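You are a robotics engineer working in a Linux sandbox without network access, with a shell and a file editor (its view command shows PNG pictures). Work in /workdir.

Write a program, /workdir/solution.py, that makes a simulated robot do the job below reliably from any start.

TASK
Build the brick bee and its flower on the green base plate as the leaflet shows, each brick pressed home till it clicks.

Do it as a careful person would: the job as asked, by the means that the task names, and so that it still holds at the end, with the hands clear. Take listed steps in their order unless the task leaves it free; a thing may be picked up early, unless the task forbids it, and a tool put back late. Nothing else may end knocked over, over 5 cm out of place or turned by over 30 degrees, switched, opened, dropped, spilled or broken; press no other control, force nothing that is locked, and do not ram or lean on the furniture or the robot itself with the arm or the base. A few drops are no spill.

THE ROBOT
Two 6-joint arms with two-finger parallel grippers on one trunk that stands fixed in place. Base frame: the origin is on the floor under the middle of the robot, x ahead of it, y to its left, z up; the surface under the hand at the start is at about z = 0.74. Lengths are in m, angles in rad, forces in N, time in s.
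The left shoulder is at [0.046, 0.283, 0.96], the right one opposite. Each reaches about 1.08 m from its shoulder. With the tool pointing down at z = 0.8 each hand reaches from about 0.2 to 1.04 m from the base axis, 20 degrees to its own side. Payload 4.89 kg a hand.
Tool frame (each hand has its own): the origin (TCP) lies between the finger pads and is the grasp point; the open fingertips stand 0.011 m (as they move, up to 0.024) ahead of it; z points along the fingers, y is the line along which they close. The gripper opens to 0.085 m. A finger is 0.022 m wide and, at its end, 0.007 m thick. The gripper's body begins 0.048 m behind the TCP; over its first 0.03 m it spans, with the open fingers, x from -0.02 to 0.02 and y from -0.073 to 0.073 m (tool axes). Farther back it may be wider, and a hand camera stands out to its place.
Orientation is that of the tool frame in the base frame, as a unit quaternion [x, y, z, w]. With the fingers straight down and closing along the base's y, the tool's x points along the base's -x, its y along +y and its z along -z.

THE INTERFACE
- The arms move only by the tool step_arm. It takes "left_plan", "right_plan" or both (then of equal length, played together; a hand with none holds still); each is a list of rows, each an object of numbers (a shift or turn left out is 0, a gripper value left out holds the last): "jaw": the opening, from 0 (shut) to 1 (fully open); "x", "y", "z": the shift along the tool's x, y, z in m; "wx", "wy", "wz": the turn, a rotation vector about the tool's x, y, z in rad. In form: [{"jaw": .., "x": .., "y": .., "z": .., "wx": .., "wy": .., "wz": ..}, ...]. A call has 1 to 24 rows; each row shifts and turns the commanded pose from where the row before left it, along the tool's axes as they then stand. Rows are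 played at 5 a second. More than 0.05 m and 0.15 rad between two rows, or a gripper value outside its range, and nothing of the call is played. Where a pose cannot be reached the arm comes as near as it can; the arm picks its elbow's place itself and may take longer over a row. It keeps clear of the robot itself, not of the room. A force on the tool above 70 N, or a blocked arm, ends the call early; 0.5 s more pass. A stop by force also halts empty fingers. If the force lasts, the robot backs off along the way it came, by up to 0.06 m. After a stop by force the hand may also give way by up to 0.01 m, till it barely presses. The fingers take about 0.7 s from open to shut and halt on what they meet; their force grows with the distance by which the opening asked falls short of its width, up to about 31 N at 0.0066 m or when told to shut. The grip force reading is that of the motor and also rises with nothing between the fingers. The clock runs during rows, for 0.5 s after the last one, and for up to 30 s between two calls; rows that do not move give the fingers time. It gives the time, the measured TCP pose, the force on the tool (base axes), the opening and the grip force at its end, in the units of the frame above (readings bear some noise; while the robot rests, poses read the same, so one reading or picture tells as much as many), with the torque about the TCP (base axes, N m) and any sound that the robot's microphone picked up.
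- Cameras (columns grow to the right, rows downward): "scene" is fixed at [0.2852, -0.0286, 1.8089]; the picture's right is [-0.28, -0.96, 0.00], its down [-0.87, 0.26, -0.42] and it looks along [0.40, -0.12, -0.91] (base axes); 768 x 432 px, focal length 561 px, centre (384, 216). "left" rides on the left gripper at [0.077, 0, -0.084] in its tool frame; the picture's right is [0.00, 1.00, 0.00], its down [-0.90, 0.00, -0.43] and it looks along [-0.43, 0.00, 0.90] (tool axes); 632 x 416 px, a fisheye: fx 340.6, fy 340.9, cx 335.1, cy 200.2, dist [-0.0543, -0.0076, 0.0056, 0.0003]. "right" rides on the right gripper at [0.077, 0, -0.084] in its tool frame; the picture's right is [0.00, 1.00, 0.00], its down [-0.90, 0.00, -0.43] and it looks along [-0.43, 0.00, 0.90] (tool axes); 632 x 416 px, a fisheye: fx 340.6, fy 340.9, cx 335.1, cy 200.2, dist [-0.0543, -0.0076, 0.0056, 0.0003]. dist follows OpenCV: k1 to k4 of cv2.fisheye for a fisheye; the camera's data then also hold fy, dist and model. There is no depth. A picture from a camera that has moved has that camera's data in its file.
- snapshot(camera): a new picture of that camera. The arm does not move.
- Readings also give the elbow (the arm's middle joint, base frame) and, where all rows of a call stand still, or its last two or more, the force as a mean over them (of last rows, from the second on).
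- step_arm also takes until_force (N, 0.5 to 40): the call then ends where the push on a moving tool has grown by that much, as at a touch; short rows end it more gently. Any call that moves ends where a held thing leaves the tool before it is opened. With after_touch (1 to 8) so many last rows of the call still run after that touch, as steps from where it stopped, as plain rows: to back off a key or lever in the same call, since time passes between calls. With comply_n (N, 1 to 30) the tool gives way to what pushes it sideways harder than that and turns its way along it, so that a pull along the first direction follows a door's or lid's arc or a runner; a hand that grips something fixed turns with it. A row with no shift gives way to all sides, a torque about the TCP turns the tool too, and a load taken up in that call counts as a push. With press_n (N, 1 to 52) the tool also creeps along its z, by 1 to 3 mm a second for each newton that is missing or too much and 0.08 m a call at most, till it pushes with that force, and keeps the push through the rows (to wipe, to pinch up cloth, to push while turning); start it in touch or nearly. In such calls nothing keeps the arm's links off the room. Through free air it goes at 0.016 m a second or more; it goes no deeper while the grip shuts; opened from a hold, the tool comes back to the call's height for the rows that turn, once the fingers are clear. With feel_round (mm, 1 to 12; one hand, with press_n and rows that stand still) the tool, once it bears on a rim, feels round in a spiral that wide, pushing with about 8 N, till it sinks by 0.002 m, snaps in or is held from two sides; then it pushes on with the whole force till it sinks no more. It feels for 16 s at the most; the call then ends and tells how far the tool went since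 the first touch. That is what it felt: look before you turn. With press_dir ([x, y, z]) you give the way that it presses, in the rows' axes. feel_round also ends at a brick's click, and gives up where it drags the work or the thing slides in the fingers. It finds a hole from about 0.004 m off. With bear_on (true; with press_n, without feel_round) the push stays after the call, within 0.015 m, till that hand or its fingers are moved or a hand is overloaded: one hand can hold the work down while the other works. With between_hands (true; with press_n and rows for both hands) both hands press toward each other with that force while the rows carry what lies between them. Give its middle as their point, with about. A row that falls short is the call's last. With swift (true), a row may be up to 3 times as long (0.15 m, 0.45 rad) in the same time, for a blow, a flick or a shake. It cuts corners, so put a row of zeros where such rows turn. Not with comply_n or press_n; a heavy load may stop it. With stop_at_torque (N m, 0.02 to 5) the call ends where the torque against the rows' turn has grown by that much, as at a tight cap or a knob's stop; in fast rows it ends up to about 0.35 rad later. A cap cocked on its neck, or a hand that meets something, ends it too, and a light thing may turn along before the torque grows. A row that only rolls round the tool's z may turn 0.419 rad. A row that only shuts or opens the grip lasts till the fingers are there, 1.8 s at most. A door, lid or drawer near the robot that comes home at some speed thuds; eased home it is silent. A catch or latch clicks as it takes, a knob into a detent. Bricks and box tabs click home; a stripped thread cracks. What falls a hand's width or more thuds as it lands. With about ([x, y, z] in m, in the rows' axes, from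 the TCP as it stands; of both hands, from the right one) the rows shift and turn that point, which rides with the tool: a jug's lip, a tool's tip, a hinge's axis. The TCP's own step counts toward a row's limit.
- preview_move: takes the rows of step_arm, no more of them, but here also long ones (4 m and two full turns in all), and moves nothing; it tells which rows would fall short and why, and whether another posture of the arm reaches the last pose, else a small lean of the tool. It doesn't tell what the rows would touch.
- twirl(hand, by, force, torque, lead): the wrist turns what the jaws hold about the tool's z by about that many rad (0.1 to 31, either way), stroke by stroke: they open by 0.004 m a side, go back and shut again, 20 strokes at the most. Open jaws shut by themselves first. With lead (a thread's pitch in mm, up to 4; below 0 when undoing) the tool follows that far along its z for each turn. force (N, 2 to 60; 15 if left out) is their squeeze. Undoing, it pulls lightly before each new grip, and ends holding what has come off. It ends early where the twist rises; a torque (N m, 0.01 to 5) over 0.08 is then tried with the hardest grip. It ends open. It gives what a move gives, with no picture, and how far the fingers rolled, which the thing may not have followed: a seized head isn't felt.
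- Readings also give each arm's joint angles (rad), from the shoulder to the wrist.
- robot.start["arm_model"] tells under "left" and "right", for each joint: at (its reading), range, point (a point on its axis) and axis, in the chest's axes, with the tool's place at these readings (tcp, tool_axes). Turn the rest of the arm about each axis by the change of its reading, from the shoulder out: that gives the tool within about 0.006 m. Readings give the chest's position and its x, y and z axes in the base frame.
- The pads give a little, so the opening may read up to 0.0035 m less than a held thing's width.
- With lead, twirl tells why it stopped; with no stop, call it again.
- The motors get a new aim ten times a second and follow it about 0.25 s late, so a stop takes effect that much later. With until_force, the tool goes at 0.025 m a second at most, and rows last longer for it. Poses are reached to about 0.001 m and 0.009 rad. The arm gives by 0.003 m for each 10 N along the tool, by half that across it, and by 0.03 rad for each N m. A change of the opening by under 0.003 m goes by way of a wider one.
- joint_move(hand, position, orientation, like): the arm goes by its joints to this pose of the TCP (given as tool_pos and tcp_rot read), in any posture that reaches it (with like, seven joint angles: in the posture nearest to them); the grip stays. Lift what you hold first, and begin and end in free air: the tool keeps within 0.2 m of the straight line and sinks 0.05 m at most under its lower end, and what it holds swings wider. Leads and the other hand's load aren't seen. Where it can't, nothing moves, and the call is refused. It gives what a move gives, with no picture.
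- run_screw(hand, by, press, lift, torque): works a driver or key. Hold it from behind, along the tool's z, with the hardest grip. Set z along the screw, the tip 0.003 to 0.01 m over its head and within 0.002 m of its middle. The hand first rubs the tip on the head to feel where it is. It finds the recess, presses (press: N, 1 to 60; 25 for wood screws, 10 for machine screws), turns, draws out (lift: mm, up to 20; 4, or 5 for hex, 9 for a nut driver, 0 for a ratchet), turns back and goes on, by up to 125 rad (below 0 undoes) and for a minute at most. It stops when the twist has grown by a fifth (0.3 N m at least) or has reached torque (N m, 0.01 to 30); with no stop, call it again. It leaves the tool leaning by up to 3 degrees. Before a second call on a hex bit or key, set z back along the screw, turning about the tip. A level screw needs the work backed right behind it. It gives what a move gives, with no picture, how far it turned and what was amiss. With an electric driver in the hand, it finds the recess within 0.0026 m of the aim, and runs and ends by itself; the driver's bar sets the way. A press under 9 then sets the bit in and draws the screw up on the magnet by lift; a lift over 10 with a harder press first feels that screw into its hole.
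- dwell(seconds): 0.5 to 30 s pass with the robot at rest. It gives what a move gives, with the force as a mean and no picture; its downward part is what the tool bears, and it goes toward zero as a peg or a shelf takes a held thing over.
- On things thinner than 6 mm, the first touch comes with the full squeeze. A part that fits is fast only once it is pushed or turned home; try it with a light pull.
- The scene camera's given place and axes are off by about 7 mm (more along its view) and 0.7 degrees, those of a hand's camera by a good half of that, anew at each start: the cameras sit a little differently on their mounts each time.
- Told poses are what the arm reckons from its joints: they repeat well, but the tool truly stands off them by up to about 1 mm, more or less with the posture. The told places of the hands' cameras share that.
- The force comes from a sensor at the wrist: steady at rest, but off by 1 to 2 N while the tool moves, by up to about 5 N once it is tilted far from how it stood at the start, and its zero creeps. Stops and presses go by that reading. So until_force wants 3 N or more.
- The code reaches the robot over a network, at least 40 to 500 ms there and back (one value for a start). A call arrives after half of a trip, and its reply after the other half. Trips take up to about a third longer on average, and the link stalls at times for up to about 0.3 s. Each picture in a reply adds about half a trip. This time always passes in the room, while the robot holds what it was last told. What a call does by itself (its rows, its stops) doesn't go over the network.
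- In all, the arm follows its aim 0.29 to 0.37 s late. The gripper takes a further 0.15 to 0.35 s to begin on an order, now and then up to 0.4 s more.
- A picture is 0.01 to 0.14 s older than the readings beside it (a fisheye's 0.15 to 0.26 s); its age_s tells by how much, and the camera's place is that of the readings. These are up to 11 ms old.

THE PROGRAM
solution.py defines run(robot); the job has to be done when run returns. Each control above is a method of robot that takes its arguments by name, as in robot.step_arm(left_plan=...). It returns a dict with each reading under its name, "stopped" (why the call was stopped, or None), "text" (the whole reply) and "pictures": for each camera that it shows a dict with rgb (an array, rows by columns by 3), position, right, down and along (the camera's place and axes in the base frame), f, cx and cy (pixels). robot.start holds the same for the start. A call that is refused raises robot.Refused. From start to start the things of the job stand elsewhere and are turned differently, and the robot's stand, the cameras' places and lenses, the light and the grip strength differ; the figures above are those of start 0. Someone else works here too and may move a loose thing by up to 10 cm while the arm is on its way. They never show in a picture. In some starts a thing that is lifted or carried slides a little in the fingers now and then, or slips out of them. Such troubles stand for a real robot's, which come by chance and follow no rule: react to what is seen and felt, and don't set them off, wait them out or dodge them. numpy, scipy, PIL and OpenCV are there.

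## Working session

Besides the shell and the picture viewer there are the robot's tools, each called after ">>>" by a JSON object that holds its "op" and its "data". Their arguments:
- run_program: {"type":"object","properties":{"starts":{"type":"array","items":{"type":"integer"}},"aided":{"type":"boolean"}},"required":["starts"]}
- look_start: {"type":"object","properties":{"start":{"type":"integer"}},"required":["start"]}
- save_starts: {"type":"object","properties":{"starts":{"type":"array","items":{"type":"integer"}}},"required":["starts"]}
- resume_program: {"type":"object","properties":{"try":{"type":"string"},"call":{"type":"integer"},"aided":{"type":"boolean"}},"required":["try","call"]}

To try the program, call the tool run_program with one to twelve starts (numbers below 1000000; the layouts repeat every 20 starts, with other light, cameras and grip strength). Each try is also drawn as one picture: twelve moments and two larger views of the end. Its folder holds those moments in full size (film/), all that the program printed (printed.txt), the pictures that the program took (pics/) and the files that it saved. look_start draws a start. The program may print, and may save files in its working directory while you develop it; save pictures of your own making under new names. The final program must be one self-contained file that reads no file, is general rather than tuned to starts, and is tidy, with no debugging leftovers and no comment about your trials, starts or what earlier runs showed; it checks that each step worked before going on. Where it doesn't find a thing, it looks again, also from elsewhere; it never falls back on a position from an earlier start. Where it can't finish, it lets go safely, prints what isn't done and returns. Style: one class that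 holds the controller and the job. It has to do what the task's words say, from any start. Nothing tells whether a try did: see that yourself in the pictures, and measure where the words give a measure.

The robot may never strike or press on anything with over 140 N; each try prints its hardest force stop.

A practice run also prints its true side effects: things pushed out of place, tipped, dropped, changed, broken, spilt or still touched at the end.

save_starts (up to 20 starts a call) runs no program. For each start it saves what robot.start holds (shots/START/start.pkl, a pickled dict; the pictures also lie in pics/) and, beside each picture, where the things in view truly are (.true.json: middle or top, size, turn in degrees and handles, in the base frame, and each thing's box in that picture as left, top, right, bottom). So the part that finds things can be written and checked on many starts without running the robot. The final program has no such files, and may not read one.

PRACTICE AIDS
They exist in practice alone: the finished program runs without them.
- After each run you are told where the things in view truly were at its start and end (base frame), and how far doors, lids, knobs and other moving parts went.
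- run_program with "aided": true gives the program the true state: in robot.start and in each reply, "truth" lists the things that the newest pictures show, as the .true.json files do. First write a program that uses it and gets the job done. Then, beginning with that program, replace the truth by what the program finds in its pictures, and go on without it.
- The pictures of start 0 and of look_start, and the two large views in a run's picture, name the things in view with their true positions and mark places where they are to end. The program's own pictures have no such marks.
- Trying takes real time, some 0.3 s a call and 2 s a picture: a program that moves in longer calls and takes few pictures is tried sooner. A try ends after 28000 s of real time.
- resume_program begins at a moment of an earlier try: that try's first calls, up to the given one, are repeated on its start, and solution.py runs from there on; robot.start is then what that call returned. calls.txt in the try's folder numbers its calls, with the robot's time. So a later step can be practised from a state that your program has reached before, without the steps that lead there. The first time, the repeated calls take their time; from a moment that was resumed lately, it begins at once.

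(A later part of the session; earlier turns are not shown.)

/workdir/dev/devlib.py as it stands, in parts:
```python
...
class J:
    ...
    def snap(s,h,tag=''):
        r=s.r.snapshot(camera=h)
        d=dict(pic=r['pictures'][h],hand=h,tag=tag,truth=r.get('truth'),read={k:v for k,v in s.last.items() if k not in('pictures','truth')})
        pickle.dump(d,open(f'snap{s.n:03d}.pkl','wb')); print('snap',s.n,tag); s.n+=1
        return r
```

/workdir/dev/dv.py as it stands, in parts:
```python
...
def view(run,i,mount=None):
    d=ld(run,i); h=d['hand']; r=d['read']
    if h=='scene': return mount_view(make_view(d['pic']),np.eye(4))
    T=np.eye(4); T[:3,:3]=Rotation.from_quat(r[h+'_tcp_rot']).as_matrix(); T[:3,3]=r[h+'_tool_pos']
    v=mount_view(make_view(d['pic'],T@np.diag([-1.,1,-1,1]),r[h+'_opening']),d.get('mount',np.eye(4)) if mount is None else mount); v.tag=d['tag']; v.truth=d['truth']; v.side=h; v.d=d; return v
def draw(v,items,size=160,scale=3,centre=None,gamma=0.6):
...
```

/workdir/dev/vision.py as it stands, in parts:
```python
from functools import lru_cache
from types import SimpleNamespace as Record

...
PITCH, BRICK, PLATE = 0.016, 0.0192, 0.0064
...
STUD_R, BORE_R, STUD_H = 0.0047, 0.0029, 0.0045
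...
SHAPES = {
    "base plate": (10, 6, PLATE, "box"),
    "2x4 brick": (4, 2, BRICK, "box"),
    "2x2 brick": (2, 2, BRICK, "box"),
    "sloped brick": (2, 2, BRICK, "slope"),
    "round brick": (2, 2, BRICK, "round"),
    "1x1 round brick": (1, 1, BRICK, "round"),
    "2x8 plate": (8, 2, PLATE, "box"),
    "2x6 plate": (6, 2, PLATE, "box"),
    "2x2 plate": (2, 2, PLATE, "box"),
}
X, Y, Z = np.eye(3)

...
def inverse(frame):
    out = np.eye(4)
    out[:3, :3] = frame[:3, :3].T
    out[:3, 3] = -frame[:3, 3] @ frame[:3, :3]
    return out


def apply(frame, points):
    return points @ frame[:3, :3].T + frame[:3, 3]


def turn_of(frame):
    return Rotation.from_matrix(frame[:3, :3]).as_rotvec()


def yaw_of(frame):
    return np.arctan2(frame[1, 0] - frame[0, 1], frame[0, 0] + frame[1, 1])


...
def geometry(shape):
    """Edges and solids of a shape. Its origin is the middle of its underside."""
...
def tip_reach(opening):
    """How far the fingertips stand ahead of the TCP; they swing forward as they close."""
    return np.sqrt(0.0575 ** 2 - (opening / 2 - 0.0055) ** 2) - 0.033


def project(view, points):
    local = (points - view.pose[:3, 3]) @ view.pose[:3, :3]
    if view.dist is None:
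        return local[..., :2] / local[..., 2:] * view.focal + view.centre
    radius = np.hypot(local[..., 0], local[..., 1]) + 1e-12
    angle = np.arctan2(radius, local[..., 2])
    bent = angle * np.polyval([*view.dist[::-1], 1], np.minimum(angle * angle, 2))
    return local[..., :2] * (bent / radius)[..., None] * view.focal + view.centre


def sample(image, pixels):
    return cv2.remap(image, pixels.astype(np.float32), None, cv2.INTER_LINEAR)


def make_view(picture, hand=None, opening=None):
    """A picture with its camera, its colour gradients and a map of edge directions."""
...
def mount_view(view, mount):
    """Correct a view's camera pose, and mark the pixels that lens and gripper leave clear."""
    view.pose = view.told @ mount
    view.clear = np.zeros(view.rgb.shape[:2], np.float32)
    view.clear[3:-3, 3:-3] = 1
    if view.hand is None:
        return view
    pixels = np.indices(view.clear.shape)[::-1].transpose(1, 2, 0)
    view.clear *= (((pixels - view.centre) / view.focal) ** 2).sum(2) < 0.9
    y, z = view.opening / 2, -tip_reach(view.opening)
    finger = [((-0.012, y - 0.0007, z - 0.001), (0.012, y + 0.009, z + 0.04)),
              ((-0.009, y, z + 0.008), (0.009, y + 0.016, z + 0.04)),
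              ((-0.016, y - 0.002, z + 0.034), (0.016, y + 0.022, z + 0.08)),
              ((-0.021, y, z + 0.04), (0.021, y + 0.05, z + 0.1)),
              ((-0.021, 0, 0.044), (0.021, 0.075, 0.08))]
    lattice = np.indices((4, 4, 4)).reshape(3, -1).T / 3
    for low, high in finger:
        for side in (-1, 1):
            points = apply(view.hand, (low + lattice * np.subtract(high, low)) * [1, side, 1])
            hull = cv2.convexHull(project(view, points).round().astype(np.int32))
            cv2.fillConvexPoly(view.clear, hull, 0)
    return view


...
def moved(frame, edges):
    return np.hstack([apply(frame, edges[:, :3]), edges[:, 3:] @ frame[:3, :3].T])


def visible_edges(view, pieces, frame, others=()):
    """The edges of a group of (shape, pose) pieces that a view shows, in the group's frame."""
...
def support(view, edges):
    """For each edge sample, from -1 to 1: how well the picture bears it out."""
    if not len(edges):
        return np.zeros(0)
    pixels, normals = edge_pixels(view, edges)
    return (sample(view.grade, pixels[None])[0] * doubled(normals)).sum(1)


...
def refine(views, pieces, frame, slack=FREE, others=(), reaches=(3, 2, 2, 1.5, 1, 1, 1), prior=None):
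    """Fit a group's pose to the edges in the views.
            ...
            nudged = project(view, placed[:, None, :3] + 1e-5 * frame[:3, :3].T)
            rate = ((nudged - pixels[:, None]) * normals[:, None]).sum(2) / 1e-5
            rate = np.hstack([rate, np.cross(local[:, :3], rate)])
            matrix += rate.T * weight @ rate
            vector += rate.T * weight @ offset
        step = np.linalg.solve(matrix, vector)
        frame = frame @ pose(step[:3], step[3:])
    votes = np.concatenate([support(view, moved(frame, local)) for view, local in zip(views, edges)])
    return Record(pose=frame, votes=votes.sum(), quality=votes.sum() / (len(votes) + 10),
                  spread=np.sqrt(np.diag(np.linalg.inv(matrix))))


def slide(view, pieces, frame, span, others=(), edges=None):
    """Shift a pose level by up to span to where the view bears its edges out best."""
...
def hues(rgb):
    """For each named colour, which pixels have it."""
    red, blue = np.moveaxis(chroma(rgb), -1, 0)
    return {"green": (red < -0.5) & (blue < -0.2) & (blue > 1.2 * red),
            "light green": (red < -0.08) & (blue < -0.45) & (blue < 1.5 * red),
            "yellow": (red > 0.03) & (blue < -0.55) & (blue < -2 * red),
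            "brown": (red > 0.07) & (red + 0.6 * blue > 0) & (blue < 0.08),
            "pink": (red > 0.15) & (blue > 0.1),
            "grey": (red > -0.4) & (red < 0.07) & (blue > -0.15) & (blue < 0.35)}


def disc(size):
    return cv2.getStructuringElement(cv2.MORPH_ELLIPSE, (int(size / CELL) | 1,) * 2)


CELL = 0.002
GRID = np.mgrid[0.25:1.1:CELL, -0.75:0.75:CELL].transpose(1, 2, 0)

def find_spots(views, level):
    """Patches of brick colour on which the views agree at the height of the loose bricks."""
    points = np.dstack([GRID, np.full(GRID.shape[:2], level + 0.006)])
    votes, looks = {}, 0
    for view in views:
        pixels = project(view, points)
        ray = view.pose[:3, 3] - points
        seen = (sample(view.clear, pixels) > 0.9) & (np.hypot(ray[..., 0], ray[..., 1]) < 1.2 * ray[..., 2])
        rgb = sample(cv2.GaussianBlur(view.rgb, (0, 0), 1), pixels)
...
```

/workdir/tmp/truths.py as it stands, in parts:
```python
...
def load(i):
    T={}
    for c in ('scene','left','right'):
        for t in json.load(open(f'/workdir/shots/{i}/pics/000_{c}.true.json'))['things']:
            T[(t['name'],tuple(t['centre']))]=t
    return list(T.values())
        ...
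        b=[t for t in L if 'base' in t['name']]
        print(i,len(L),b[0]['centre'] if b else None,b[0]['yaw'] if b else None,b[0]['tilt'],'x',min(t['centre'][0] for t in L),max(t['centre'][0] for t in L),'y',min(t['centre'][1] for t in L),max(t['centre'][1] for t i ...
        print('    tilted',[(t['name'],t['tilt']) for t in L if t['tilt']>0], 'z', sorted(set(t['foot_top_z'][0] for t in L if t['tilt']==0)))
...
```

View /workdir/tmp/a.png

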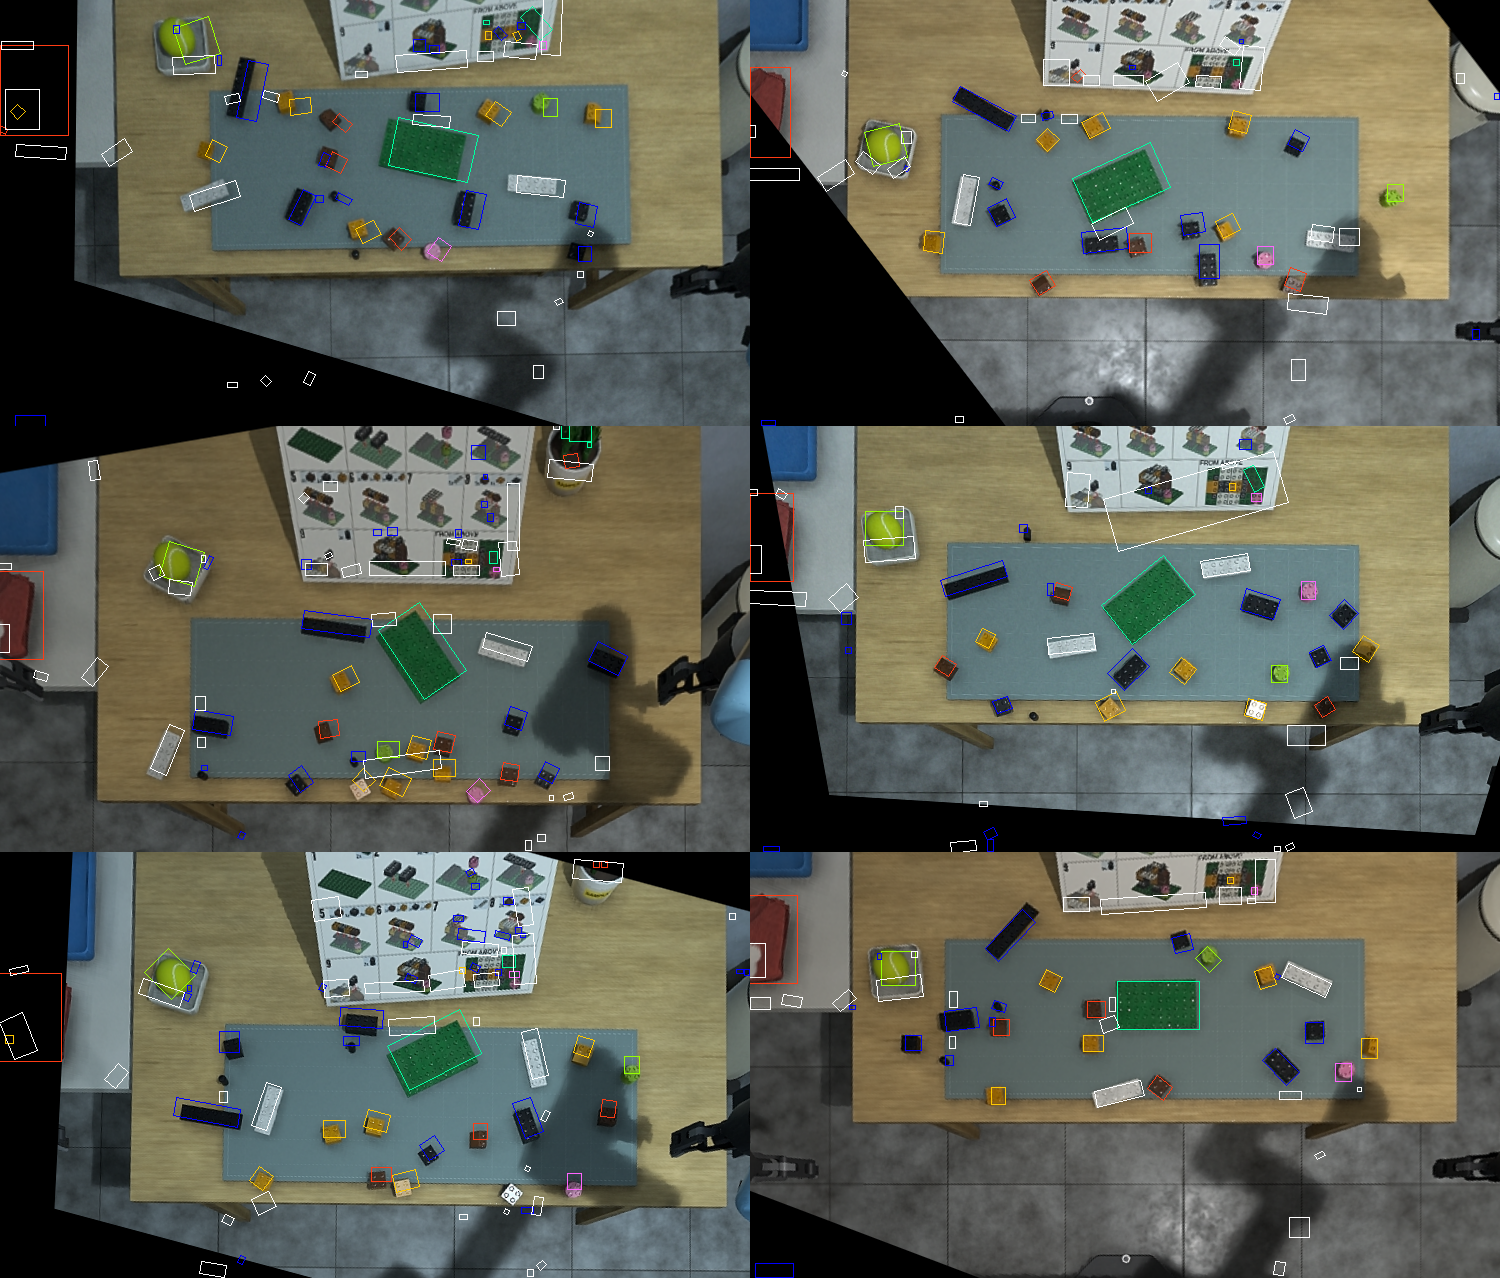

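```bash
cd /workdir/dev; python3 - <<'E'
s=open('vision.py').read()
a=s.index('def find_spots')
s=s[:a]+'''def colour_shares(views, height):
    """For each colour and each cell of a level plane, the share of the views that show it."""
    points = np.dstack([GRID, np.full(GRID.shape[:2], height)])
    votes, looks = {}, 0
    for view in views:
        pixels, ray = project(view, points), view.pose[:3, 3] - points
        steep = np.hypot(ray[..., 0], ray[..., 1]) < 1.2 * ray[..., 2]
        seen = steep & (sample(view.clear, pixels) > 0.9)
        rgb = sample(cv2.GaussianBlur(view.rgb, (0, 0), 1), pixels)
        masks = hues(rgb)
        light, pale = rgb[..., :2].mean(2), rgb.min(2).astype(np.uint8)
        dark = light < 0.6 * cv2.morphologyEx(light, cv2.MORPH_CLOSE, disc(0.06))
        masks["black"] = dark & ~np.any([masks[colour] for colour in BRIGHT], axis=0)
        masks["white"] = masks.pop("grey") & (pale > 1.35 * cv2.medianBlur(pale, 49))
        looks = looks + seen
        for colour, mask in masks.items():
            votes[colour] = votes.get(colour, 0) + (mask & seen)
    return {colour: cv2.GaussianBlur(count / np.maximum(looks, 2), (0, 0), 1)
            for colour, count in votes.items()}


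def patches(mask, width):
    """The connected parts of a mask that are at least so wide."""
    mask = cv2.morphologyEx(mask.astype(np.uint8), cv2.MORPH_OPEN, disc(width))
    count, labels = cv2.connectedComponents(mask, connectivity=4)
    return [labels == label for label in range(1, count)]


def filled_hull(mask):
    hull = cv2.convexHull(cv2.findNonZero(mask.astype(np.uint8)))
    return cv2.fillConvexPoly(np.zeros(mask.shape, np.uint8), hull, 1) > 0


def find_spots(shares, area, agree=0.5):
    """The patches of brick colour within an area on which enough views agree."""
    spots = []
    for colour in (*BRIGHT, "black", "white"):
        for patch in patches(area & (shares[colour] > agree), 0.009):
            centre, size, angle = cv2.minAreaRect(GRID[patch].astype(np.float32))
            spots.append(Record(colour=colour, xy=np.array(centre), size=np.sort(size)[::-1] + CELL,
                                yaw=np.radians(angle + 90 * (size[0] < size[1])), patch=patch,
                                share=shares[colour][patch].mean(), shape=None, pose=None))
    return spots


def misfit(spot, shape):
    """How badly a spot's size suits a shape."""
    return np.abs(np.log(spot.size / (2 * geometry(shape).half))).max()


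def map_table(shares):
    """The mat, the other large things on the table, and the area where bricks may lie."""
    wood = np.any(patches(shares["wood"] > 0.45, 0.012), axis=0)
    table = filled_hull(np.any(patches(wood, 0.07), axis=0))
    large = patches(table & ~wood, 0.06)
    mat = max(large, key=lambda patch: (shares["green"][patch] > 0.7).sum())
    clutter = np.zeros_like(mat)
    for patch in large:
        if patch is not mat:
            clutter |= filled_hull(cv2.dilate(patch.astype(np.uint8), disc(0.03)) & table & ~wood)
    return Record(mat=mat, clutter=clutter, area=table & ~clutter)


def symmetries(shape):
    """The turns about z after which a shape looks the same."""
    nx, ny, _, form = SHAPES[shape]
    count = 1 if form == "slope" else 12 if nx == 1 else 4 if nx == ny else 2
    return [pose(turn=2 * np.pi * k / count * Z) for k in range(count)]


def rest_poses(shape, spot, level):
    """The ways in which a shape may stand at a spot: on the mat, beside it or aslant on its edge."""
    nx, ny, _, _ = SHAPES[shape]
    if nx > ny:
        yaws, leans = spot.yaw + np.radians(np.arange(-15, 16, 3)), (0.12, 0.23)
    else:
        yaws = np.radians(np.arange(0, 360 / len(symmetries(shape)), 9 if nx > 1 else 30))
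        leans = (0.25, 0.42)
    rests = [(level, 0 * X), (TABLE, 0 * X)]
    rests += [((level + TABLE) / 2, lean * axis) for lean in leans for axis in (X, -X, Y, -Y)]
    middle = SHAPES[shape][2] / 2 * Z
    return [pose((*spot.xy, z) + middle, lean) @ pose(-middle, yaw * Z)
            for z, lean in rests for yaw in yaws]


def triangulate(views, pieces, frame):
    """Move a pose along the first view's line of sight to where the second view has it."""
    ray = frame[:3, 3] - views[0].pose[:3, 3]
    edges = visible_edges(views[1], pieces, frame)
    frames = [pose(ray / ray[2] * rise) @ frame for rise in np.arange(-0.007, 0.007, 0.0005)]
    return max(frames, key=lambda at: support(views[1], moved(at, edges)).sum())


def colour_of(views, shape, frame):
    """The colour that the views show within a shape's outline."""
    inside = []
    for view in views:
        outline = project(view, apply(frame, geometry(shape).body[:, :3])).astype(np.int32)
        mask = cv2.fillConvexPoly(np.zeros_like(view.clear), cv2.convexHull(outline), 1)
        inside.append(cv2.blur(view.rgb, (3, 3))[cv2.erode(mask, np.ones((5, 5))) * view.clear > 0])
    masks = hues(np.vstack(inside + [np.zeros((1, 3))]))
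    colour = max(BRIGHT, key=lambda name: masks[name].mean())
    if masks[colour].mean() > 0.2:
        return colour
    return "white" if shape == "2x6 plate" else "black"


def recognise(views, spot, level):
    """The shape that two views of a spot bear out best, with its pose."""
    fits = []
    least = min(misfit(spot, shape) for shape in SHAPES)
    for shape in SHAPES:
        if shape == "base plate" or misfit(spot, shape) > least + 0.6:
            continue
        pieces, starts = [(shape, np.eye(4))], rest_poses(shape, spot, level)
        for pair in (views, views[::-1]):
            tries = [slide(pair[0], pieces, frame, 0.012) for frame in starts]
            starts = [frame for _, frame in sorted(tries, key=lambda t: -t[0])[:12]]
            for frame in starts[:2]:
                fits.append(refine(views, pieces, triangulate(pair, pieces, frame)))
                fits[-1].shape = shape
    return sorted(fits, key=lambda fit: -fit.merit)
'''
s=s.replace('''            "grey":''','''            "wood": (red > -0.06) & (red + 0.6 * blue < 0) & (blue < -0.17) & (blue > -0.55),
            "grey":''')
s=s.replace("X, Y, Z = np.eye(3)",'''BRIGHT = ("green", "light green", "yellow", "brown", "pink")
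TABLE = 0.74
X, Y, Z = np.eye(3)''')
s=s.replace("votes=votes.sum(), quality","merit=(votes - 0.15).sum(), quality")
a=s.index("    y, z = view.opening / 2"); b=s.index("    lattice =")
fin=s[a:b]; s=s[:a]+s[b:]
s=s.replace("for low, high in finger:","for low, high in finger_boxes(view.opening):")
s=s.replace("def project(",'''def finger_boxes(opening):
    """One finger with its linkage and its half of the palm, as boxes in the hand's frame."""
'''+fin.replace('view.opening','opening').replace("finger = [","return [").replace("\n              ((","\n            ((")+'''

def project(''')
open('vision.py','w').write(s)
E
cat > job.py <<'E'
# The leaflet, in its order: colour, shape, place in studs from the base plate's middle,
# height of the underside above the base plate's top, and turn in degrees.
# The fingers close across each piece's own y.
BELLY, BACK = BRICK + PLATE, 3 * BRICK + PLATE
LEAFLET = [
    ("black", "2x4 brick", -3, 0, 0, 90),
    ("black", "2x4 brick", 1, 0, 0, 90),
    ("light green", "round brick", 4, -2, 0, 0),
    ("pink", "round brick", 4, -2, BRICK, 0),
    ("black", "2x8 plate", -1, 0, BRICK, 0),
    ("yellow", "2x2 brick", -4, 0, BELLY, 0),
    ("black", "2x2 brick", -2, 0, BELLY, 0),
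    ("yellow", "2x2 brick", 0, 0, BELLY, 0),
    ("brown", "2x2 brick", 2, 0, BELLY, 0),
    ("yellow", "sloped brick", -4, 0, BELLY + BRICK, 180),
    ("black", "2x2 brick", -2, 0, BELLY + BRICK, 0),
    ("yellow", "2x2 brick", 0, 0, BELLY + BRICK, 0),
    ("brown", "2x2 brick", 2, 0, BELLY + BRICK, 0),
    ("white", "2x6 plate", -2, 0, BACK, 90),
    ("white", "2x6 plate", 0, 0, BACK, 90),
    ("black", "2x2 plate", -2, 0, BACK + PLATE, 0),
    ("yellow", "2x2 plate", 0, 0, BACK + PLATE, 0),
    ("brown", "sloped brick", 2, 0, BACK, 0),
    ("black", "1x1 round brick", 1.5, 0.5, BACK + BRICK, 90),
    ("black", "1x1 round brick", 1.5, -0.5, BACK + BRICK, 90),
]
SIDES = {"left": 1, "right": -1}
WIDE = 0.085
# A hand's frame is its tool frame turned so that z points up and x away from the camera.
FLIP = np.array([-1, 1, -1])


def wrap(angle):
    return (angle + np.pi) % (2 * np.pi) - np.pi


def cells(points):
    index = np.round((points[..., :2] - GRID[0, 0]) / CELL).astype(np.int32)
    return index.clip(0, np.subtract(GRID.shape[:2], 1)).astype(np.int32)


def footprint(shape, frame):
    hull = cv2.convexHull(cells(apply(frame, geometry(shape).body[:, :3]))[:, ::-1].copy())
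    return cv2.fillConvexPoly(np.zeros(GRID.shape[:2], np.uint8), hull, 1) > 0


@lru_cache(None)
def underside(opening):
    """Points under the fingers, the gripper, its camera and the wrist, in the hand's frame."""
    boxes = finger_boxes(opening) + [((-0.04, 0, 0.076), (0.04, 0.06, 0)),
                                     ((-0.115, 0, 0.07), (0, 0.025, 0)),
                                     ((-0.055, 0, 0.14), (0.055, 0.055, 0))]
    points = np.array([(x, y, low[2]) for low, high in boxes
                       for x in np.linspace(low[0], high[0], 9)
                       for y in np.linspace(low[1], high[1], 6)])
    return np.vstack([points, points * [1, -1, 1]])


class Stuck(Exception):
    pass


class BeeBuilder:
    def __init__(self, robot):
        self.robot = robot
        self.reading = robot.start
        self.arms = {side: self.measure_arm(side) for side in SIDES}
        self.mounts = {camera: np.eye(4) for camera in (*SIDES, "scene")}
        self.level = TABLE
        self.base = self.table = None
        self.spots = []
        self.built = [("base plate", np.eye(4))]
        self.held = None

    def note(self, *words):
        pass

    # Arms

    def measure_arm(self, side):
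        """The shoulder's place and the link lengths."""
        model = self.robot.start["arm_model"][side]
        point, axis = np.array(model["point"]), np.array(model["axis"])
        links = [np.linalg.norm(np.cross(point[b] - point[a], axis[1])) for a, b in ((1, 3), (3, 4))]
        return Record(shoulder=point[0] + self.robot.start["chest position"], length=sum(links),
                      aside=(point[5] - point[0]) @ axis[1],
                      wrist=abs((point[6] - point[5]) @ axis[5]),
                      tool=abs((model["tcp"] - point[5]) @ axis[6]))

    def posture(self, side, frame):
        """The arm's heading with its hand at a pose, and the reach it has to spare."""
        arm = self.arms[side]
        wrist = apply(frame, arm.tool * Z) - arm.shoulder
        heading = np.arctan2(wrist[1], wrist[0]) - np.arcsin(arm.aside / np.hypot(*wrist[:2]))
        across = np.array([-np.sin(heading), np.cos(heading), 0])
        link = np.cross(across, frame[:3, 2])
        end = wrist - arm.aside * across - arm.wrist * link / np.linalg.norm(link)
        return heading, arm.length - np.linalg.norm(end)

    def roll(self, side, frame):
        """The angle of the last joint with the hand at a pose."""
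        return wrap(yaw_of(frame) - self.posture(side, frame)[0])

    def reaches(self, side, frame, spare=0.006):
        return self.posture(side, frame)[1] > spare and abs(self.roll(side, frame)) < 2.85

    def within_reach(self, side, frame):
        """The pose, drawn toward the shoulder as far as it has to be."""
        for _ in range(3):
            heading, spare = self.posture(side, frame)
            back = min(0, spare - 0.005)
            frame = pose((back * np.cos(heading), back * np.sin(heading), 0)) @ frame
        return frame

    def hand(self, side):
        frame = pose(self.reading[side + "_tool_pos"])
        frame[:3, :3] = Rotation.from_quat(self.reading[side + "_tcp_rot"]).as_matrix() * FLIP
        return frame

    def opening(self, side):
        return self.reading[side + "_opening"]

    def play(self, side, rows, **options):
        """Play rows; tells whether they ran to their end."""
        for first in range(0, len(rows), 24):
            self.reading = self.robot.step_arm(**{side + "_plan": rows[first:first + 24]}, **options)
            if self.reading["stopped"] or "out of reach" in self.reading["text"]:
                return False
        return True

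    def path(self, side, start, goal, stride=0.045):
        """Poses on a straight line, turning the way round that the last joint allows."""
        yaws = [self.posture(side, at)[0] + self.roll(side, at) for at in (start, goal)]
        a, b = [np.r_[at[:3, 3], turn_of(at @ pose(turn=-yaw * Z)), yaw]
                for at, yaw in zip((start, goal), yaws)]
        way = b - a
        turn = np.linalg.norm(way[3:6] + way[6] * Z) + 0.3 * np.linalg.norm(way[3:6])
        count = int(max(np.linalg.norm(way[:3]) / stride, turn / 0.14)) + 1
        return [pose(p[:3], p[3:6]) @ pose(turn=p[6] * Z) for p in np.linspace(a, b, count + 1)[1:]]

    def move(self, side, *goals, stride=0.045, opening=None, rest=2, **options):
        """Go along straight lines through the goals, and come to rest."""
        here, rows = self.hand(side), []
        for goal in goals:
            for frame in self.path(side, here, self.within_reach(side, goal), stride):
                frame = self.within_reach(side, frame)
                step, here = inverse(here) @ frame, frame
                values = np.r_[step[:3, 3] * FLIP, turn_of(step) * FLIP].round(4).tolist()
                rows.append(dict(zip(("x", "y", "z", "wx", "wy", "wz"), values)))
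        if opening is not None:
            rows[0]["jaw"] = opening / WIDE
        return self.play(side, rows + [{"z": 0.0}] * rest, **options)

    def shift(self, side, by, **options):
        return self.move(side, pose(by) @ self.hand(side), **options)

    def trim(self, side, goal, point=np.zeros(3)):
        """Bring a point of the hand as near to its goal as the arm's millimetre steps allow."""
        for _ in range(3):
            here = self.hand(side)
            miss = apply(goal, point) - apply(here, point)
            turn = turn_of(goal @ inverse(here))
            turn[np.abs(turn) < 0.007] = 0
            if np.abs(miss).max() < 0.00058 and not turn.any():
                return
            aim = pose(turn=turn) @ here
            aim[:3, 3] = here[:3, 3]
            aim[:3, 3] += (apply(goal, point) - apply(aim, point)).round(3)
            self.move(side, aim)

    def jaws(self, side, opening):
        self.play(side, [{"jaw": float(np.clip(opening / WIDE, 0, 1))}])

    def touch(self, side, depth, force=3):
        """Go down until something is touched; tells whether it was."""
        self.shift(side, -depth * Z, stride=0.002, rest=0, until_force=force)
        return bool(self.reading["stopped"])

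    def heights(self, margin, without=None):
        """A map of how high things stand on the table, each widened by a margin."""
        depth = np.cumsum(self.table.clutter, axis=0) * CELL
        tops = TABLE + self.table.clutter * np.minimum(0.03 + 1.9 * depth, 0.28)
        things = [(spot.patch, self.level + BRICK + STUD_H) for spot in self.spots if spot is not without]
        things += [(footprint(shape, self.base @ at), (self.base @ at)[2, 3] + SHAPES[shape][2] + STUD_H)
                   for shape, at in self.built]
        for patch, top in things:
            tops[patch] = tops[patch].clip(top)
        return cv2.dilate(tops, disc(2 * margin))

    def clearances(self, tops, frame, opening):
        """How high the points under a hand and what it holds are above the things on the table."""
        points = underside(round(opening, 3))
        if self.held:
            points = np.vstack([points, apply(self.held.pose, geometry(self.held.shape).body[:, :3])])
        points = apply(frame, points)
        return points[:, 2] - tops[tuple(cells(points).T)]

    def travel(self, side, goal, opening=None):
        """Go to a pose, over whatever stands in the way."""
        start, tops = self.hand(side), self.heights(0.012)
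        width = max(self.opening(side), opening or 0)
        goal = self.within_reach(side, goal)
        for floor in np.arange(min(start[2, 3], goal[2, 3]), TABLE + 0.2, 0.01).tolist() + [TABLE + 0.2]:
            ends = [self.within_reach(side, pose(max(0, floor - at[2, 3]) * Z) @ at) for at in (start, goal)]
            if all(self.clearances(tops, at, width).min() > 0.007 for at in self.path(side, *ends, 0.01)):
                break
        over = [end for end, at in zip(ends, (start, goal)) if end[2, 3] > at[2, 3] + 1e-4]
        return self.move(side, *over, goal, opening=opening)

    def use(self, side):
        """Clear the table of the other hand."""
        other = "left" if side == "right" else "right"
        self.park(other)

    def park(self, side):
        goal = pose((0.42, 0.6 * SIDES[side], TABLE + 0.28))
        if np.linalg.norm(self.hand(side)[:3, 3] - goal[:3, 3]) > 0.03:
            here = self.hand(side)
            self.move(side, pose(max(0, TABLE + 0.19 - here[2, 3]) * Z) @ here, goal, rest=0)

    # Looking

    def look(self, camera):
        picture = self.robot.snapshot(camera=camera)["pictures"][camera]
        gripper = (self.hand(camera), self.opening(camera)) if camera in SIDES else ()
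        view = mount_view(make_view(picture, *gripper), self.mounts[camera])
        view.camera = camera
        return view

    def look_at(self, side, point, yaw, distance, lean=(0, 0, 0)):
        """Take a picture of a point from about that far, with the hand clear of everything."""
        frame = pose(point, yaw * Z) @ pose(turn=lean)
        tops = self.heights(0.015)
        for away in np.arange(distance, distance + 0.1, 0.01):
            goal = self.within_reach(side, frame @ pose((0.077 - 0.43 * away, 0, 0.9 * away - 0.084)))
            if self.clearances(tops, goal, WIDE).min() > 0.01:
                break
        self.travel(side, goal, WIDE)
        return self.look(side)

    def survey(self):
        """Pictures of the whole table, from both hands and the fixed camera."""
        views = []
        for side, sign in SIDES.items():
            self.use(side)
            for x, y in ((0.46, 0.42), (0.46, 0.14), (0.64, 0.14), (0.82, 0.14), (0.82, 0.42), (0.64, 0.42)):
                self.move(side, pose((x, sign * y, TABLE + 0.28)), opening=WIDE)
                views.append(self.look(side))
            self.park(side)
        return views + [self.look("scene")]

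    def read_survey(self, views):
        """Note the loose things in a survey; gives the spot that is most like the base plate."""
        shares = colour_shares([mount_view(v, self.mounts[v.camera]) for v in views], TABLE + 0.015)
        self.table = map_table(shares)
        spots = find_spots(shares, self.table.area)
        self.spots = [spot for spot in spots if spot.colour != "green"]
        return min((s for s in spots if s.colour == "green"), key=lambda s: misfit(s, "base plate"))

    def calibrate(self, side):
        """Find how a hand's camera sits on its mount, from views of the base plate and a touch."""
        self.use(side)
        middle = self.base[:3, 3]
        heading = self.posture(side, self.base)[0]
        views, fits = [], []
        for yaw, lean in ((0, (0, 0, 0)), (-1.2, (0, 0, 0)), (-0.3, (0.35, 0.1, 0)),
                          (0.3, (-0.35, 0.1, 0)), (1.2, (0, 0, 0))):
            view = self.look_at(side, middle, heading / 2 + yaw, 0.19, lean)
            tries = [slide(view, self.built, self.base @ pose(rise * Z, turn * Z), 0.014)
                     for rise in (-0.006, 0, 0.006, 0.012)
                     for turn in (np.arange(-0.08, 0.09, 0.02) if not views else [0])]
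            fit = refine([view], self.built, max(tries, key=lambda t: t[0])[1])
            self.note("cal", fit.quality)
            if fit.quality > 0.3:
                views.append(view)
                fits.append(inverse(view.pose) @ fit.pose)
                self.base = pose(fit.pose[:3, 3], yaw_of(fit.pose) * Z)
        stud = apply(self.base, np.array([PITCH / 2, PITCH / 2, PLATE + STUD_H]))
        over = pose(stud + (tip_reach(0) + 0.016) * Z, heading * Z)
        if self.level == TABLE and self.reaches(side, over):
            self.travel(side, over, 0.004)
            if self.touch(side, 0.03):
                self.level = self.hand(side)[2, 3] - tip_reach(0) - PLATE - STUD_H

        def misses(x):
            mount, base = pose(x[:3], x[3:6]), self.base @ pose(x[6:9], x[9] * Z)
            errors = [inverse(base) @ view.told @ mount @ fit for view, fit in zip(views, fits)]
            felt = (base[2, 3] - self.level) * (self.level != TABLE)
            return np.r_[np.ravel([np.r_[e[:3, 3], 0.1 * turn_of(e)] for e in errors]), felt] * 1e3

        best = least_squares(misses, np.zeros(10), loss="soft_l1", f_scale=0.4)
        self.mounts[side] = pose(best.x[:3], best.x[3:6])
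        self.base = self.base @ pose(best.x[6:9], best.x[9] * Z)
        self.note("mount", side, best.x[:6] * 1e3, "residual", best.fun.std(), best.fun[-1], "level", self.level, self.base)

    def examine(self, spot):
        """Look at a spot from two sides, and note what lies there and how."""
        point = np.array([*spot.xy, self.level + 0.01])
        sides = [side for side in SIDES if self.reaches(side, pose(point + 0.07 * Z), 0.02)]
        side = min(sides or SIDES, key=lambda s: np.linalg.norm(self.hand(s)[:3, 3] - point)
                   if sides else -self.posture(s, pose(point))[1])
        self.use(side)
        yaws = sorted((-0.55, 0.55), key=lambda yaw: abs(yaw - yaw_of(self.hand(side))))
        views = [self.look_at(side, point, yaw, 0.16) for yaw in yaws]
        fits = recognise(views, spot, self.level)
        fit = fits[0]
        colour = colour_of(views, fit.shape, fit.pose)
        self.note("examine", spot.colour, spot.size * 1e3, "->", colour, fit.shape, fit.quality, fit.merit, fit.pose,
                  [(f.shape, round(f.merit)) for f in fits if f.shape != fit.shape][:1])
        if fit.quality < 0.25:
            self.spots = [other for other in self.spots if other is not spot]
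            return
        spot.colour, spot.shape, spot.views = colour, fit.shape, views
        self.locate(spot, fit.pose)

    def locate(self, spot, frame):
        """Note a known piece's pose, and forget the other spots that were parts of it."""
        spot.pose, spot.xy, spot.patch = frame, frame[:2, 3], footprint(spot.shape, frame)
        near = cv2.dilate(spot.patch.astype(np.uint8), disc(0.012))
        self.spots = [other for other in self.spots
                      if other is not spot and not near[tuple(cells(other.xy))]] + [spot]

    def find(self, colour, shape):
        """A loose piece of that colour and shape, with its pose."""
        while True:
            for spot in self.spots:
                if (spot.colour, spot.shape) == (colour, shape):
                    return spot
            unknown = [s for s in self.spots if not s.shape and s.colour == colour and misfit(s, shape) < 1]
            if not unknown:
                raise Stuck(f"no {colour} {shape} is to be found")
            self.examine(min(unknown, key=lambda s: misfit(s, shape) - s.share))

    # Picking

    @staticmethod
    def grips(shape):
        """The width at which a shape is held, and the hand's poses in the shape's frame."""
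        solid = geometry(shape)
        if solid.height == PLATE:
            width, tips = PITCH + 2 * STUD_R, PLATE + 0.0009
        else:
            width, tips = 2 * solid.half[1], 0.008
        place = (-0.003 * (solid.form == "slope"), 0, tips + tip_reach(width))
        return width, [pose(place, yaw * Z) for yaw in (0, np.pi)]

    def choose_grasp(self, spot, target):
        """The hand and grip that best take a piece and, if any can, also set it at its target."""
        width, grips = self.grips(spot.shape)
        gap = 2 * geometry(spot.shape).half[1] + 0.009
        maps = [self.heights(margin, spot) for margin in (0.002, 0.008)]
        options = []
        for side, turn, grip in product(SIDES, symmetries(spot.shape), grips):
            take, put = spot.pose @ turn @ grip, target @ grip
            if not self.reaches(side, take):
                continue
            direct = self.reaches(side, pose(0.02 * Z) @ put, 0.008)
            hits = [(self.clearances(tops, take, gap) < 0).sum() for tops in maps]
            cost = 3 * min(hits[0], 1) + 0.2 * hits[0] + 0.03 * hits[1] + 3 * abs(take[2, 1])
            cost += 0.2 * yaw_of(take) ** 2 + np.linalg.norm(self.hand(side)[:3, 3] - take[:3, 3])
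            cost += 0.3 * yaw_of(put) ** 2 if direct else 6
            options.append(Record(cost=cost, side=side, turn=turn, grip=grip, direct=direct,
                                  width=width, gap=gap, hits=hits))
        if not options:
            raise Stuck(f"the {spot.colour} {spot.shape} lies out of reach")
        return min(options, key=lambda option: option.cost)

    def pick(self, spot, grasp):
        """Take a piece up; tells whether it is in the hand."""
        side, pieces = grasp.side, [(spot.shape, np.eye(4))]
        self.use(side)
        frame = spot.pose @ grasp.turn
        self.travel(side, frame @ grasp.grip @ pose(0.026 * Z), grasp.gap)
        view = self.look(side)
        fit = refine([view], pieces, slide(view, pieces, frame, 0.005)[1], (0.002, 0.002, 0.0003, 0.01, 0.01, 0.05))
        self.note("pick", side, grasp.direct, grasp.hits, "q", fit.quality, "moved", inverse(frame) @ fit.pose)
        if fit.quality < 0.2:
            return False
        take = fit.pose @ grasp.grip
        self.move(side, take @ pose(0.002 * Z), stride=0.008)
        self.trim(side, take)
        self.jaws(side, 0)
        self.spots = [other for other in self.spots if other is not spot]
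        self.held = Record(side=side, spot=spot, shape=spot.shape, width=self.opening(side),
                           pose=inverse(self.hand(side)) @ fit.pose)
        self.note("gripped", self.opening(side), grasp.width, self.held.pose)
        self.held.pose[1, 3] = 0
        self.shift(side, 0.035 * Z, stride=0.02)
        return self.check_held(self.look(side))

    def check_held(self, view):
        """Measure how the piece sits in the fingers; tells whether it is still there."""
        held, pieces = self.held, [(self.held.shape, np.eye(4))]
        frame = view.hand @ held.pose
        fit = refine([view], pieces, frame, (0.001, 0.001, 0.0003, 0.004, 0.004, 0.03))
        free = refine([view], pieces, frame)
        self.note("held q", fit.quality, inverse(frame) @ fit.pose, "free", free.quality, inverse(frame) @ free.pose)
        held.pose = inverse(view.hand) @ fit.pose
        return abs(self.opening(held.side) - held.width) < 0.004

    # Building

    def sight_model(self, view, span=0.006):
        others = [(self.held.shape, view.hand @ self.held.pose)] if self.held else []
        start = slide(view, self.built, self.base, span, others)[1]
        fit = refine([view], self.built, start, (0.005, 0.005, 0.001, 0.0005, 0.0005, 0.1), others,
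                     prior=pose(start[:3, 3], yaw_of(start) * Z))
        self.note("model q", fit.quality, inverse(self.base) @ fit.pose)
        if fit.quality > 0.2:
            self.base = fit.pose
        return fit.quality > 0.2

    def place(self, at):
        """Set the held piece on its studs and press it home."""
        side, held = self.held.side, self.held

        def goal(height):
            return self.base @ at @ pose((STUD_H + height) * Z) @ inverse(held.pose)

        self.travel(side, goal(0.025))
        for height in (0.003, 0.002):
            view = self.look(side)
            self.check_held(view)
            self.sight_model(view)
            if height > 0.0025:
                self.move(side, goal(height), stride=0.01)
            else:
                self.trim(side, goal(height), held.pose[:3, 3])
        return self.seat(at)

    def release(self):
        side = self.held.side
        self.jaws(side, self.opening(side) + 0.007)
        self.held = None
        self.shift(side, 0.025 * Z, stride=0.015)

    def prepare(self):
        views = self.survey()
        plate = self.read_survey(views)
        self.base = pose((*plate.xy, TABLE), (plate.yaw % np.pi - np.pi) * Z)
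        for side in sorted(SIDES, key=lambda side: -self.posture(side, self.base)[1]):
            self.calibrate(side)
        self.read_survey(views)

    def build(self):
        self.prepare()
        for colour, shape, u, v, height, turn in LEAFLET:
            at = pose((u * PITCH, v * PITCH, PLATE + height), np.radians(turn) * Z)
            spot = self.find(colour, shape)
            grasp = self.choose_grasp(spot, self.base @ at)
            if not (self.pick(spot, grasp) and self.place(at)):
                return
            self.built.append((shape, at))


def run(robot):
    BeeBuilder(robot).build()
E
sed -i 's/^from types import/from itertools import product\nfrom types import/' vision.py
cat > mk.sh <<'E'
#!/bin/bash
cd /workdir/dev; (cat vision.py; echo; echo; cat job.py) > bee.py
E
chmod +x mk.sh; ./mk.sh
cat > debug.py <<'E'
import os
os.environ['OPENBLAS_NUM_THREADS']='1'
import sys, pickle, time, traceback
import numpy as np, cv2
cv2.setNumThreads(1)
import bee
from bee import *
def fmt(w):
    if isinstance(w,np.ndarray):
        if w.shape==(4,4):
            y=yaw_of(w); return '<%.2f %.2f %.2f | %.1f %.1f %.1f>'%(*(w[:3,3]*1e3),*np.degrees(turn_of(w@pose(turn=-y*Z))[:2]),np.degrees(y))
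        return '['+' '.join('%.2f'%x for x in w.ravel())+']'
    if isinstance(w,(float,np.floating)): return '%.4g'%w
    return str(w)
class Proxy:
    def __init__(s,robot,log):
        s.r=robot; s.start=robot.start; s.Refused=robot.Refused; s.log=log; s.n=0; s.pic=None
    def __getattr__(s,name):
        def f(**k):
            r=getattr(s.r,name)(**k); s.n+=1
            if name=='snapshot': s.pic=r
            else:
                h='left' if 'left_plan' in k or k.get('hand')=='left' else 'right'
                o={a:b for a,b in k.items() if 'plan' not in a}
                ex={a[:60]:b for a,b in r.items() if not a.startswith(('left_','right_','chest','stopped')) and 'allow' not in a and a not in('t','text','pictures','truth')}
                print('   #%d t%.1f %s n%d'%(s.n,r['t'],h[0],len(k.get(h+'_plan',[]))),r[h+'_tool_pos'],'F',r[h+'_contact_force'],'o',r[h+'_opening'],o or '',(r['stopped'] or '')[:110],ex or '',file=s.log)
            return r
        return f
STATE=('arms','mounts','level','base','table','spots','built','held')
class Debug(BeeBuilder):
    def __init__(s,robot,state=None):
        s.log=open('log.txt','w',buffering=1); s.k=0
        if state:
            st=pickle.load(open(state,'rb')); s.measure_arm=lambda side: None
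        super().__init__(Proxy(robot,s.log))
        if state:
            del s.measure_arm
            s.__dict__.update(st)
    def note(s,*w): print(*map(fmt,w),file=s.log)
    def save(s):
        pickle.dump({k:v for k,v in s.__dict__.items() if k not in('robot','log','k')},open('state%d.pkl'%s.robot.n,'wb')); s.note('STATE',s.robot.n,'cpu',time.process_time())
    def look(s,camera):
        v=super().look(camera); r=s.robot.pic
        pickle.dump(dict(pic=r['pictures'][camera],hand=camera,tag='',truth=r.get('truth'),mount=s.mounts[camera],base=s.base,built=list(s.built),level=s.level,held=(s.held.shape,s.held.pose) if s.held else None,read={k:v for k,v in s.reading.items() if k not in('pictures','truth')}),open('snap%03d.pkl'%s.k,'wb'))
        s.note('   #%d snap'%s.robot.n,s.k); s.k+=1
        return v
E
sed -i 's/spot.colour, spot.shape, spot.views = colour, fit.shape, views/spot.colour, spot.shape = colour, fit.shape/' job.py; ./mk.sh
cat > ../solution.py <<'E'
import sys; sys.path.insert(0,'/workdir/dev')
from debug import *
class Exp(Debug):
    def off(s,at): return inverse(s.base@at)@s.hand(s.held.side)@s.held.pose
    def seat(s,at):
        side=s.held.side; s.save()
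        s.note('OFF before',s.off(at))
        s.touch(side,0.008); s.note('OFF touch',s.off(at))
        for f in (15,25,35,50):
            if f>25 and geometry(s.held.shape).height!=PLATE: break
            s.play(side,[{'z':0.}]*10,press_n=f); s.note('OFF',f,s.off(at),s.reading.get('heard'))
            if s.reading.get('heard'): break
        ok=s.reading.get('heard')
        v=s.look(side); s.check_held(v); s.sight_model(v); s.note('OFF seen',s.off(at))
        shape=s.held.shape
        s.release()
        if not ok:
            s.jaws(side,0.008); s.touch(side,0.03)
            for f in (35,50):
                s.play(side,[{'z':0.}]*10,press_n=f); s.note('TIPS',f,(s.hand(side)[2,3]-tip_reach(0.008)-(s.base@at)[2,3]-geometry(shape).height-STUD_H)*1e3,s.reading.get('heard'))
                ok=s.reading.get('heard')
                if ok: break
            s.shift(side,0.02*Z)
        return ok
def run(robot): Exp(robot).build()
E
```

```text
(no output)
```

>>> {"op": "run_program", "data": {"starts": [2], "aided": true}}

```text
start 2: the program crashed; ended at 192 s after 109 calls; force stops 0; side effects: none; picture: runs/010_start2/film.png
truly, at the start (base frame, m): green base plate middle [0.629, -0.11, 0.754], turned -89.0 degrees; black two-by-four brick middle [0.464, -0.188, 0.761], turned -87.0 degrees; black two-by-four brick middle [0.768, 0.141, 0.761], turned 176.0 degrees; light green round brick middle [0.738, -0.568, 0.752], turned 79.0 degrees; pink round brick middle [0.515, -0.388, 0.761], turned -110.0 degrees; black two-by-eight building plate middle [0.657, 0.265, 0.754], turned -167.0 degrees; yellow two-by-two brick middle [0.505, -0.102, 0.761], turned -134.0 degrees; black two-by-two brick middle [0.681, -0.487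, 0.761], turned -139.0 degrees; yellow two-by-two brick middle [0.497, -0.011, 0.761], turned 27.0 degrees; brown two-by-two brick middle [0.623, -0.395, 0.761], turned -84.0 degrees; yellow two-by-two sloped brick middle [0.724, -0.303, 0.761], turned 77.0 degrees; black two-by-two brick middle [0.67, 0.151, 0.761], turned -23.0 degrees; yellow two-by-two brick middle [0.732, -0.212, 0.761], turned 178.0 degrees; brown two-by-two brick middle [0.751, -0.088, 0.761], turned 162.0 degrees; white two-by-six building plate middle [0.536, -0.274, 0.754], turned -63.0 degrees; white two-by-six building plate middle [0.508, 0.123, 0.754], turned -3.0 degrees
truly, at the end (base frame, m): green base plate middle [0.629, -0.109, 0.754], turned -88.0 degrees; black two-by-four brick middle [0.628, -0.061, 0.767], turned 2.0 degrees; black two-by-four brick middle [0.63, -0.125, 0.767], turned -178.0 degrees; light green round brick middle [0.645, -0.599, 0.752], turned 74.0 degrees; pink round brick middle [0.515, -0.388, 0.761], turned -110.0 degrees; black two-by-eight building plate middle [0.657, 0.265, 0.754], turned -167.0 degrees; yellow two-by-two brick middle [0.505, -0.102, 0.761], turned -134.0 degrees; black two-by-two brick middle [0.681, -0.487, 0.761], turned -139.0 degrees; yellow two-by-two brick middle [0.497, -0.011, 0.761], turned 27.0 degrees; brown two-by-two brick middle [0.623, -0.395, 0.761], turned -84.0 degrees; yellow two-by-two sloped brick middle [0.724, -0.303, 0.761], turned 77.0 degrees; black two-by-two brick middle [0.67, 0.151, 0.761], turned -23.0 degrees; yellow two-by-two brick middle [0.732, -0.212, 0.761], turned 178.0 degrees; brown two-by-two brick middle [0.751, -0.088, 0.761], turned 162.0 degrees; white two-by-six building plate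 middle [0.536, -0.274, 0.754], turned -63.0 degrees; white two-by-six building plate middle [0.508, 0.123, 0.754], turned -3.0 degrees
Traceback (most recent call last):
  File "solution.py", line 25, in run
    def run(robot): Exp(robot).build()
                    ~~~~~~~~~~~~~~~~^^
  File "/workdir/dev/bee.py", line 918, in build
    spot = self.find(colour, shape)
  File "/workdir/dev/bee.py", line 800, in find
    raise Stuck(f"no {colour} {shape} is to be found")
bee.Stuck: no light green round brick is to be found
```

```bash
cd /workdir; grep -v '^   #' runs/010_*/log.txt | cut -c1-200 | head -70
```

```text
cal 0.4253
cal 0.5024
cal 0.3634
cal 0.7485
cal 0.4517
mount right [-0.82 -3.16 -13.94 -2.15 5.07 -14.30] residual 1.218 -0.09488 level 0.7485 <630.09 -110.56 748.37 | 0.0 0.0 -87.8>
cal 0.7009
cal 0.729
cal 0.7737
cal 0.7898
cal 0.7759
mount left [3.94 4.08 4.26 0.86 -1.41 -7.33] residual 0.3824 0.03354 level 0.7485 <628.41 -109.19 748.50 | 0.0 0.0 -88.3>
examine black [78.10 35.31] -> black 2x4 brick 0.7144 481.8 <464.51 -186.68 748.11 | 0.2 -0.5 93.7> [('2x6 plate', 193)]
pick left True [np.int64(0), np.int64(0)] q 0.7273 moved <0.38 -0.02 -0.31 | -0.1 -0.2 -0.1>
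gripped 0.0315 0.0317 <-0.07 0.39 -31.71 | 0.1 -0.1 -0.1>
held q 0.6668 <0.63 0.14 0.04 | 0.1 -0.1 -0.1> free 0.675 <0.70 0.42 0.05 | 1.0 -0.3 0.1>
held q 0.7287 <0.20 0.22 0.46 | 0.1 -0.3 0.1> free 0.7566 <0.14 0.65 0.80 | 1.3 -0.9 0.2>
model q 0.8124 <0.38 0.24 0.20 | 0.0 -0.0 -0.0>
held q 0.7321 <-0.13 0.21 -0.08 | 0.1 -0.2 0.0> free 0.7472 <-0.03 0.60 -0.09 | 1.1 -0.5 0.2>
model q 0.8344 <-0.40 0.03 -0.21 | 0.0 0.0 0.0>
STATE 67 cpu 9.07
OFF before <0.08 0.24 6.63 | 0.2 -0.3 -0.2>
OFF touch <0.08 0.24 2.63 | 0.2 -0.3 -0.1>
OFF 15 <0.37 0.03 2.13 | 0.2 -0.3 -0.2> None
OFF 25 <0.80 0.08 -2.07 | 0.3 -0.5 -0.2> click
held q 0.7518 <0.24 0.19 0.88 | -0.0 -0.1 0.1> free 0.7629 <-0.04 0.18 1.41 | -0.2 -0.2 0.1>
model q 0.8245 <-0.22 0.09 -0.06 | 0.0 -0.0 0.1>
OFF seen <0.99 0.05 -1.12 | 0.3 -0.7 -0.1>
examine black [47.62 40.46] -> black 2x2 brick 0.7373 307.5 <670.08 152.30 748.27 | 0.3 -0.6 67.0> [('2x4 brick', 205)]
examine black [45.27 43.60] -> black 2x2 brick 0.6483 248.6 <681.72 -487.35 750.48 | 0.2 -0.7 42.1> [('2x4 brick', 155)]
examine black [74.00 48.00] -> black 2x4 brick 0.7552 530.4 <768.22 142.11 748.09 | 0.1 -0.7 -4.0> [('2x2 brick', 197)]
pick left True [np.int64(4), np.int64(22)] q 0.7529 moved <-0.13 0.40 -0.24 | -0.0 -0.0 -0.1>
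gripped 0.0315 0.0317 <0.37 0.09 -31.56 | -0.1 0.1 -0.2>
held q 0.7465 <0.31 0.77 0.15 | 0.1 0.0 -0.0> free 0.7491 <0.24 0.94 0.27 | 0.5 0.0 0.1>
held q 0.7525 <-0.14 -0.34 -0.10 | 0.1 0.0 -0.0> free 0.7521 <-0.14 -0.23 -0.11 | 0.4 0.0 0.0>
model q 0.7712 <-1.55 0.86 -0.10 | -0.0 0.0 0.0>
held q 0.7543 <-0.06 0.11 0.16 | 0.0 -0.0 0.1> free 0.754 <-0.20 0.22 0.35 | 0.3 0.0 0.1>
model q 0.7739 <-0.03 -0.30 0.21 | 0.0 -0.0 -0.0>
STATE 98 cpu 21.82
OFF before <-0.26 -0.09 6.91 | 0.1 0.1 0.3>
OFF touch <0.03 -0.40 3.91 | 0.1 0.1 0.2>
OFF 15 <0.36 -0.51 2.11 | 0.1 -0.2 0.1> None
OFF 25 <0.56 -0.51 -0.79 | 0.1 -0.2 0.1> click
held q 0.7608 <0.14 0.19 0.12 | 0.0 -0.2 0.0> free 0.7668 <0.26 0.19 0.13 | 0.0 -0.6 0.1>
model q 0.7916 <0.29 0.08 -0.06 | -0.0 -0.0 0.0>
OFF seen <0.60 -0.03 -0.60 | 0.1 -0.4 0.1>
examine light green [38.00 36.00] -> black 2x2 brick 0.1537 3.411 <748.73 -557.28 740.38 | -2.7 -17.5 -0.6> [('sloped brick', -9)]
```

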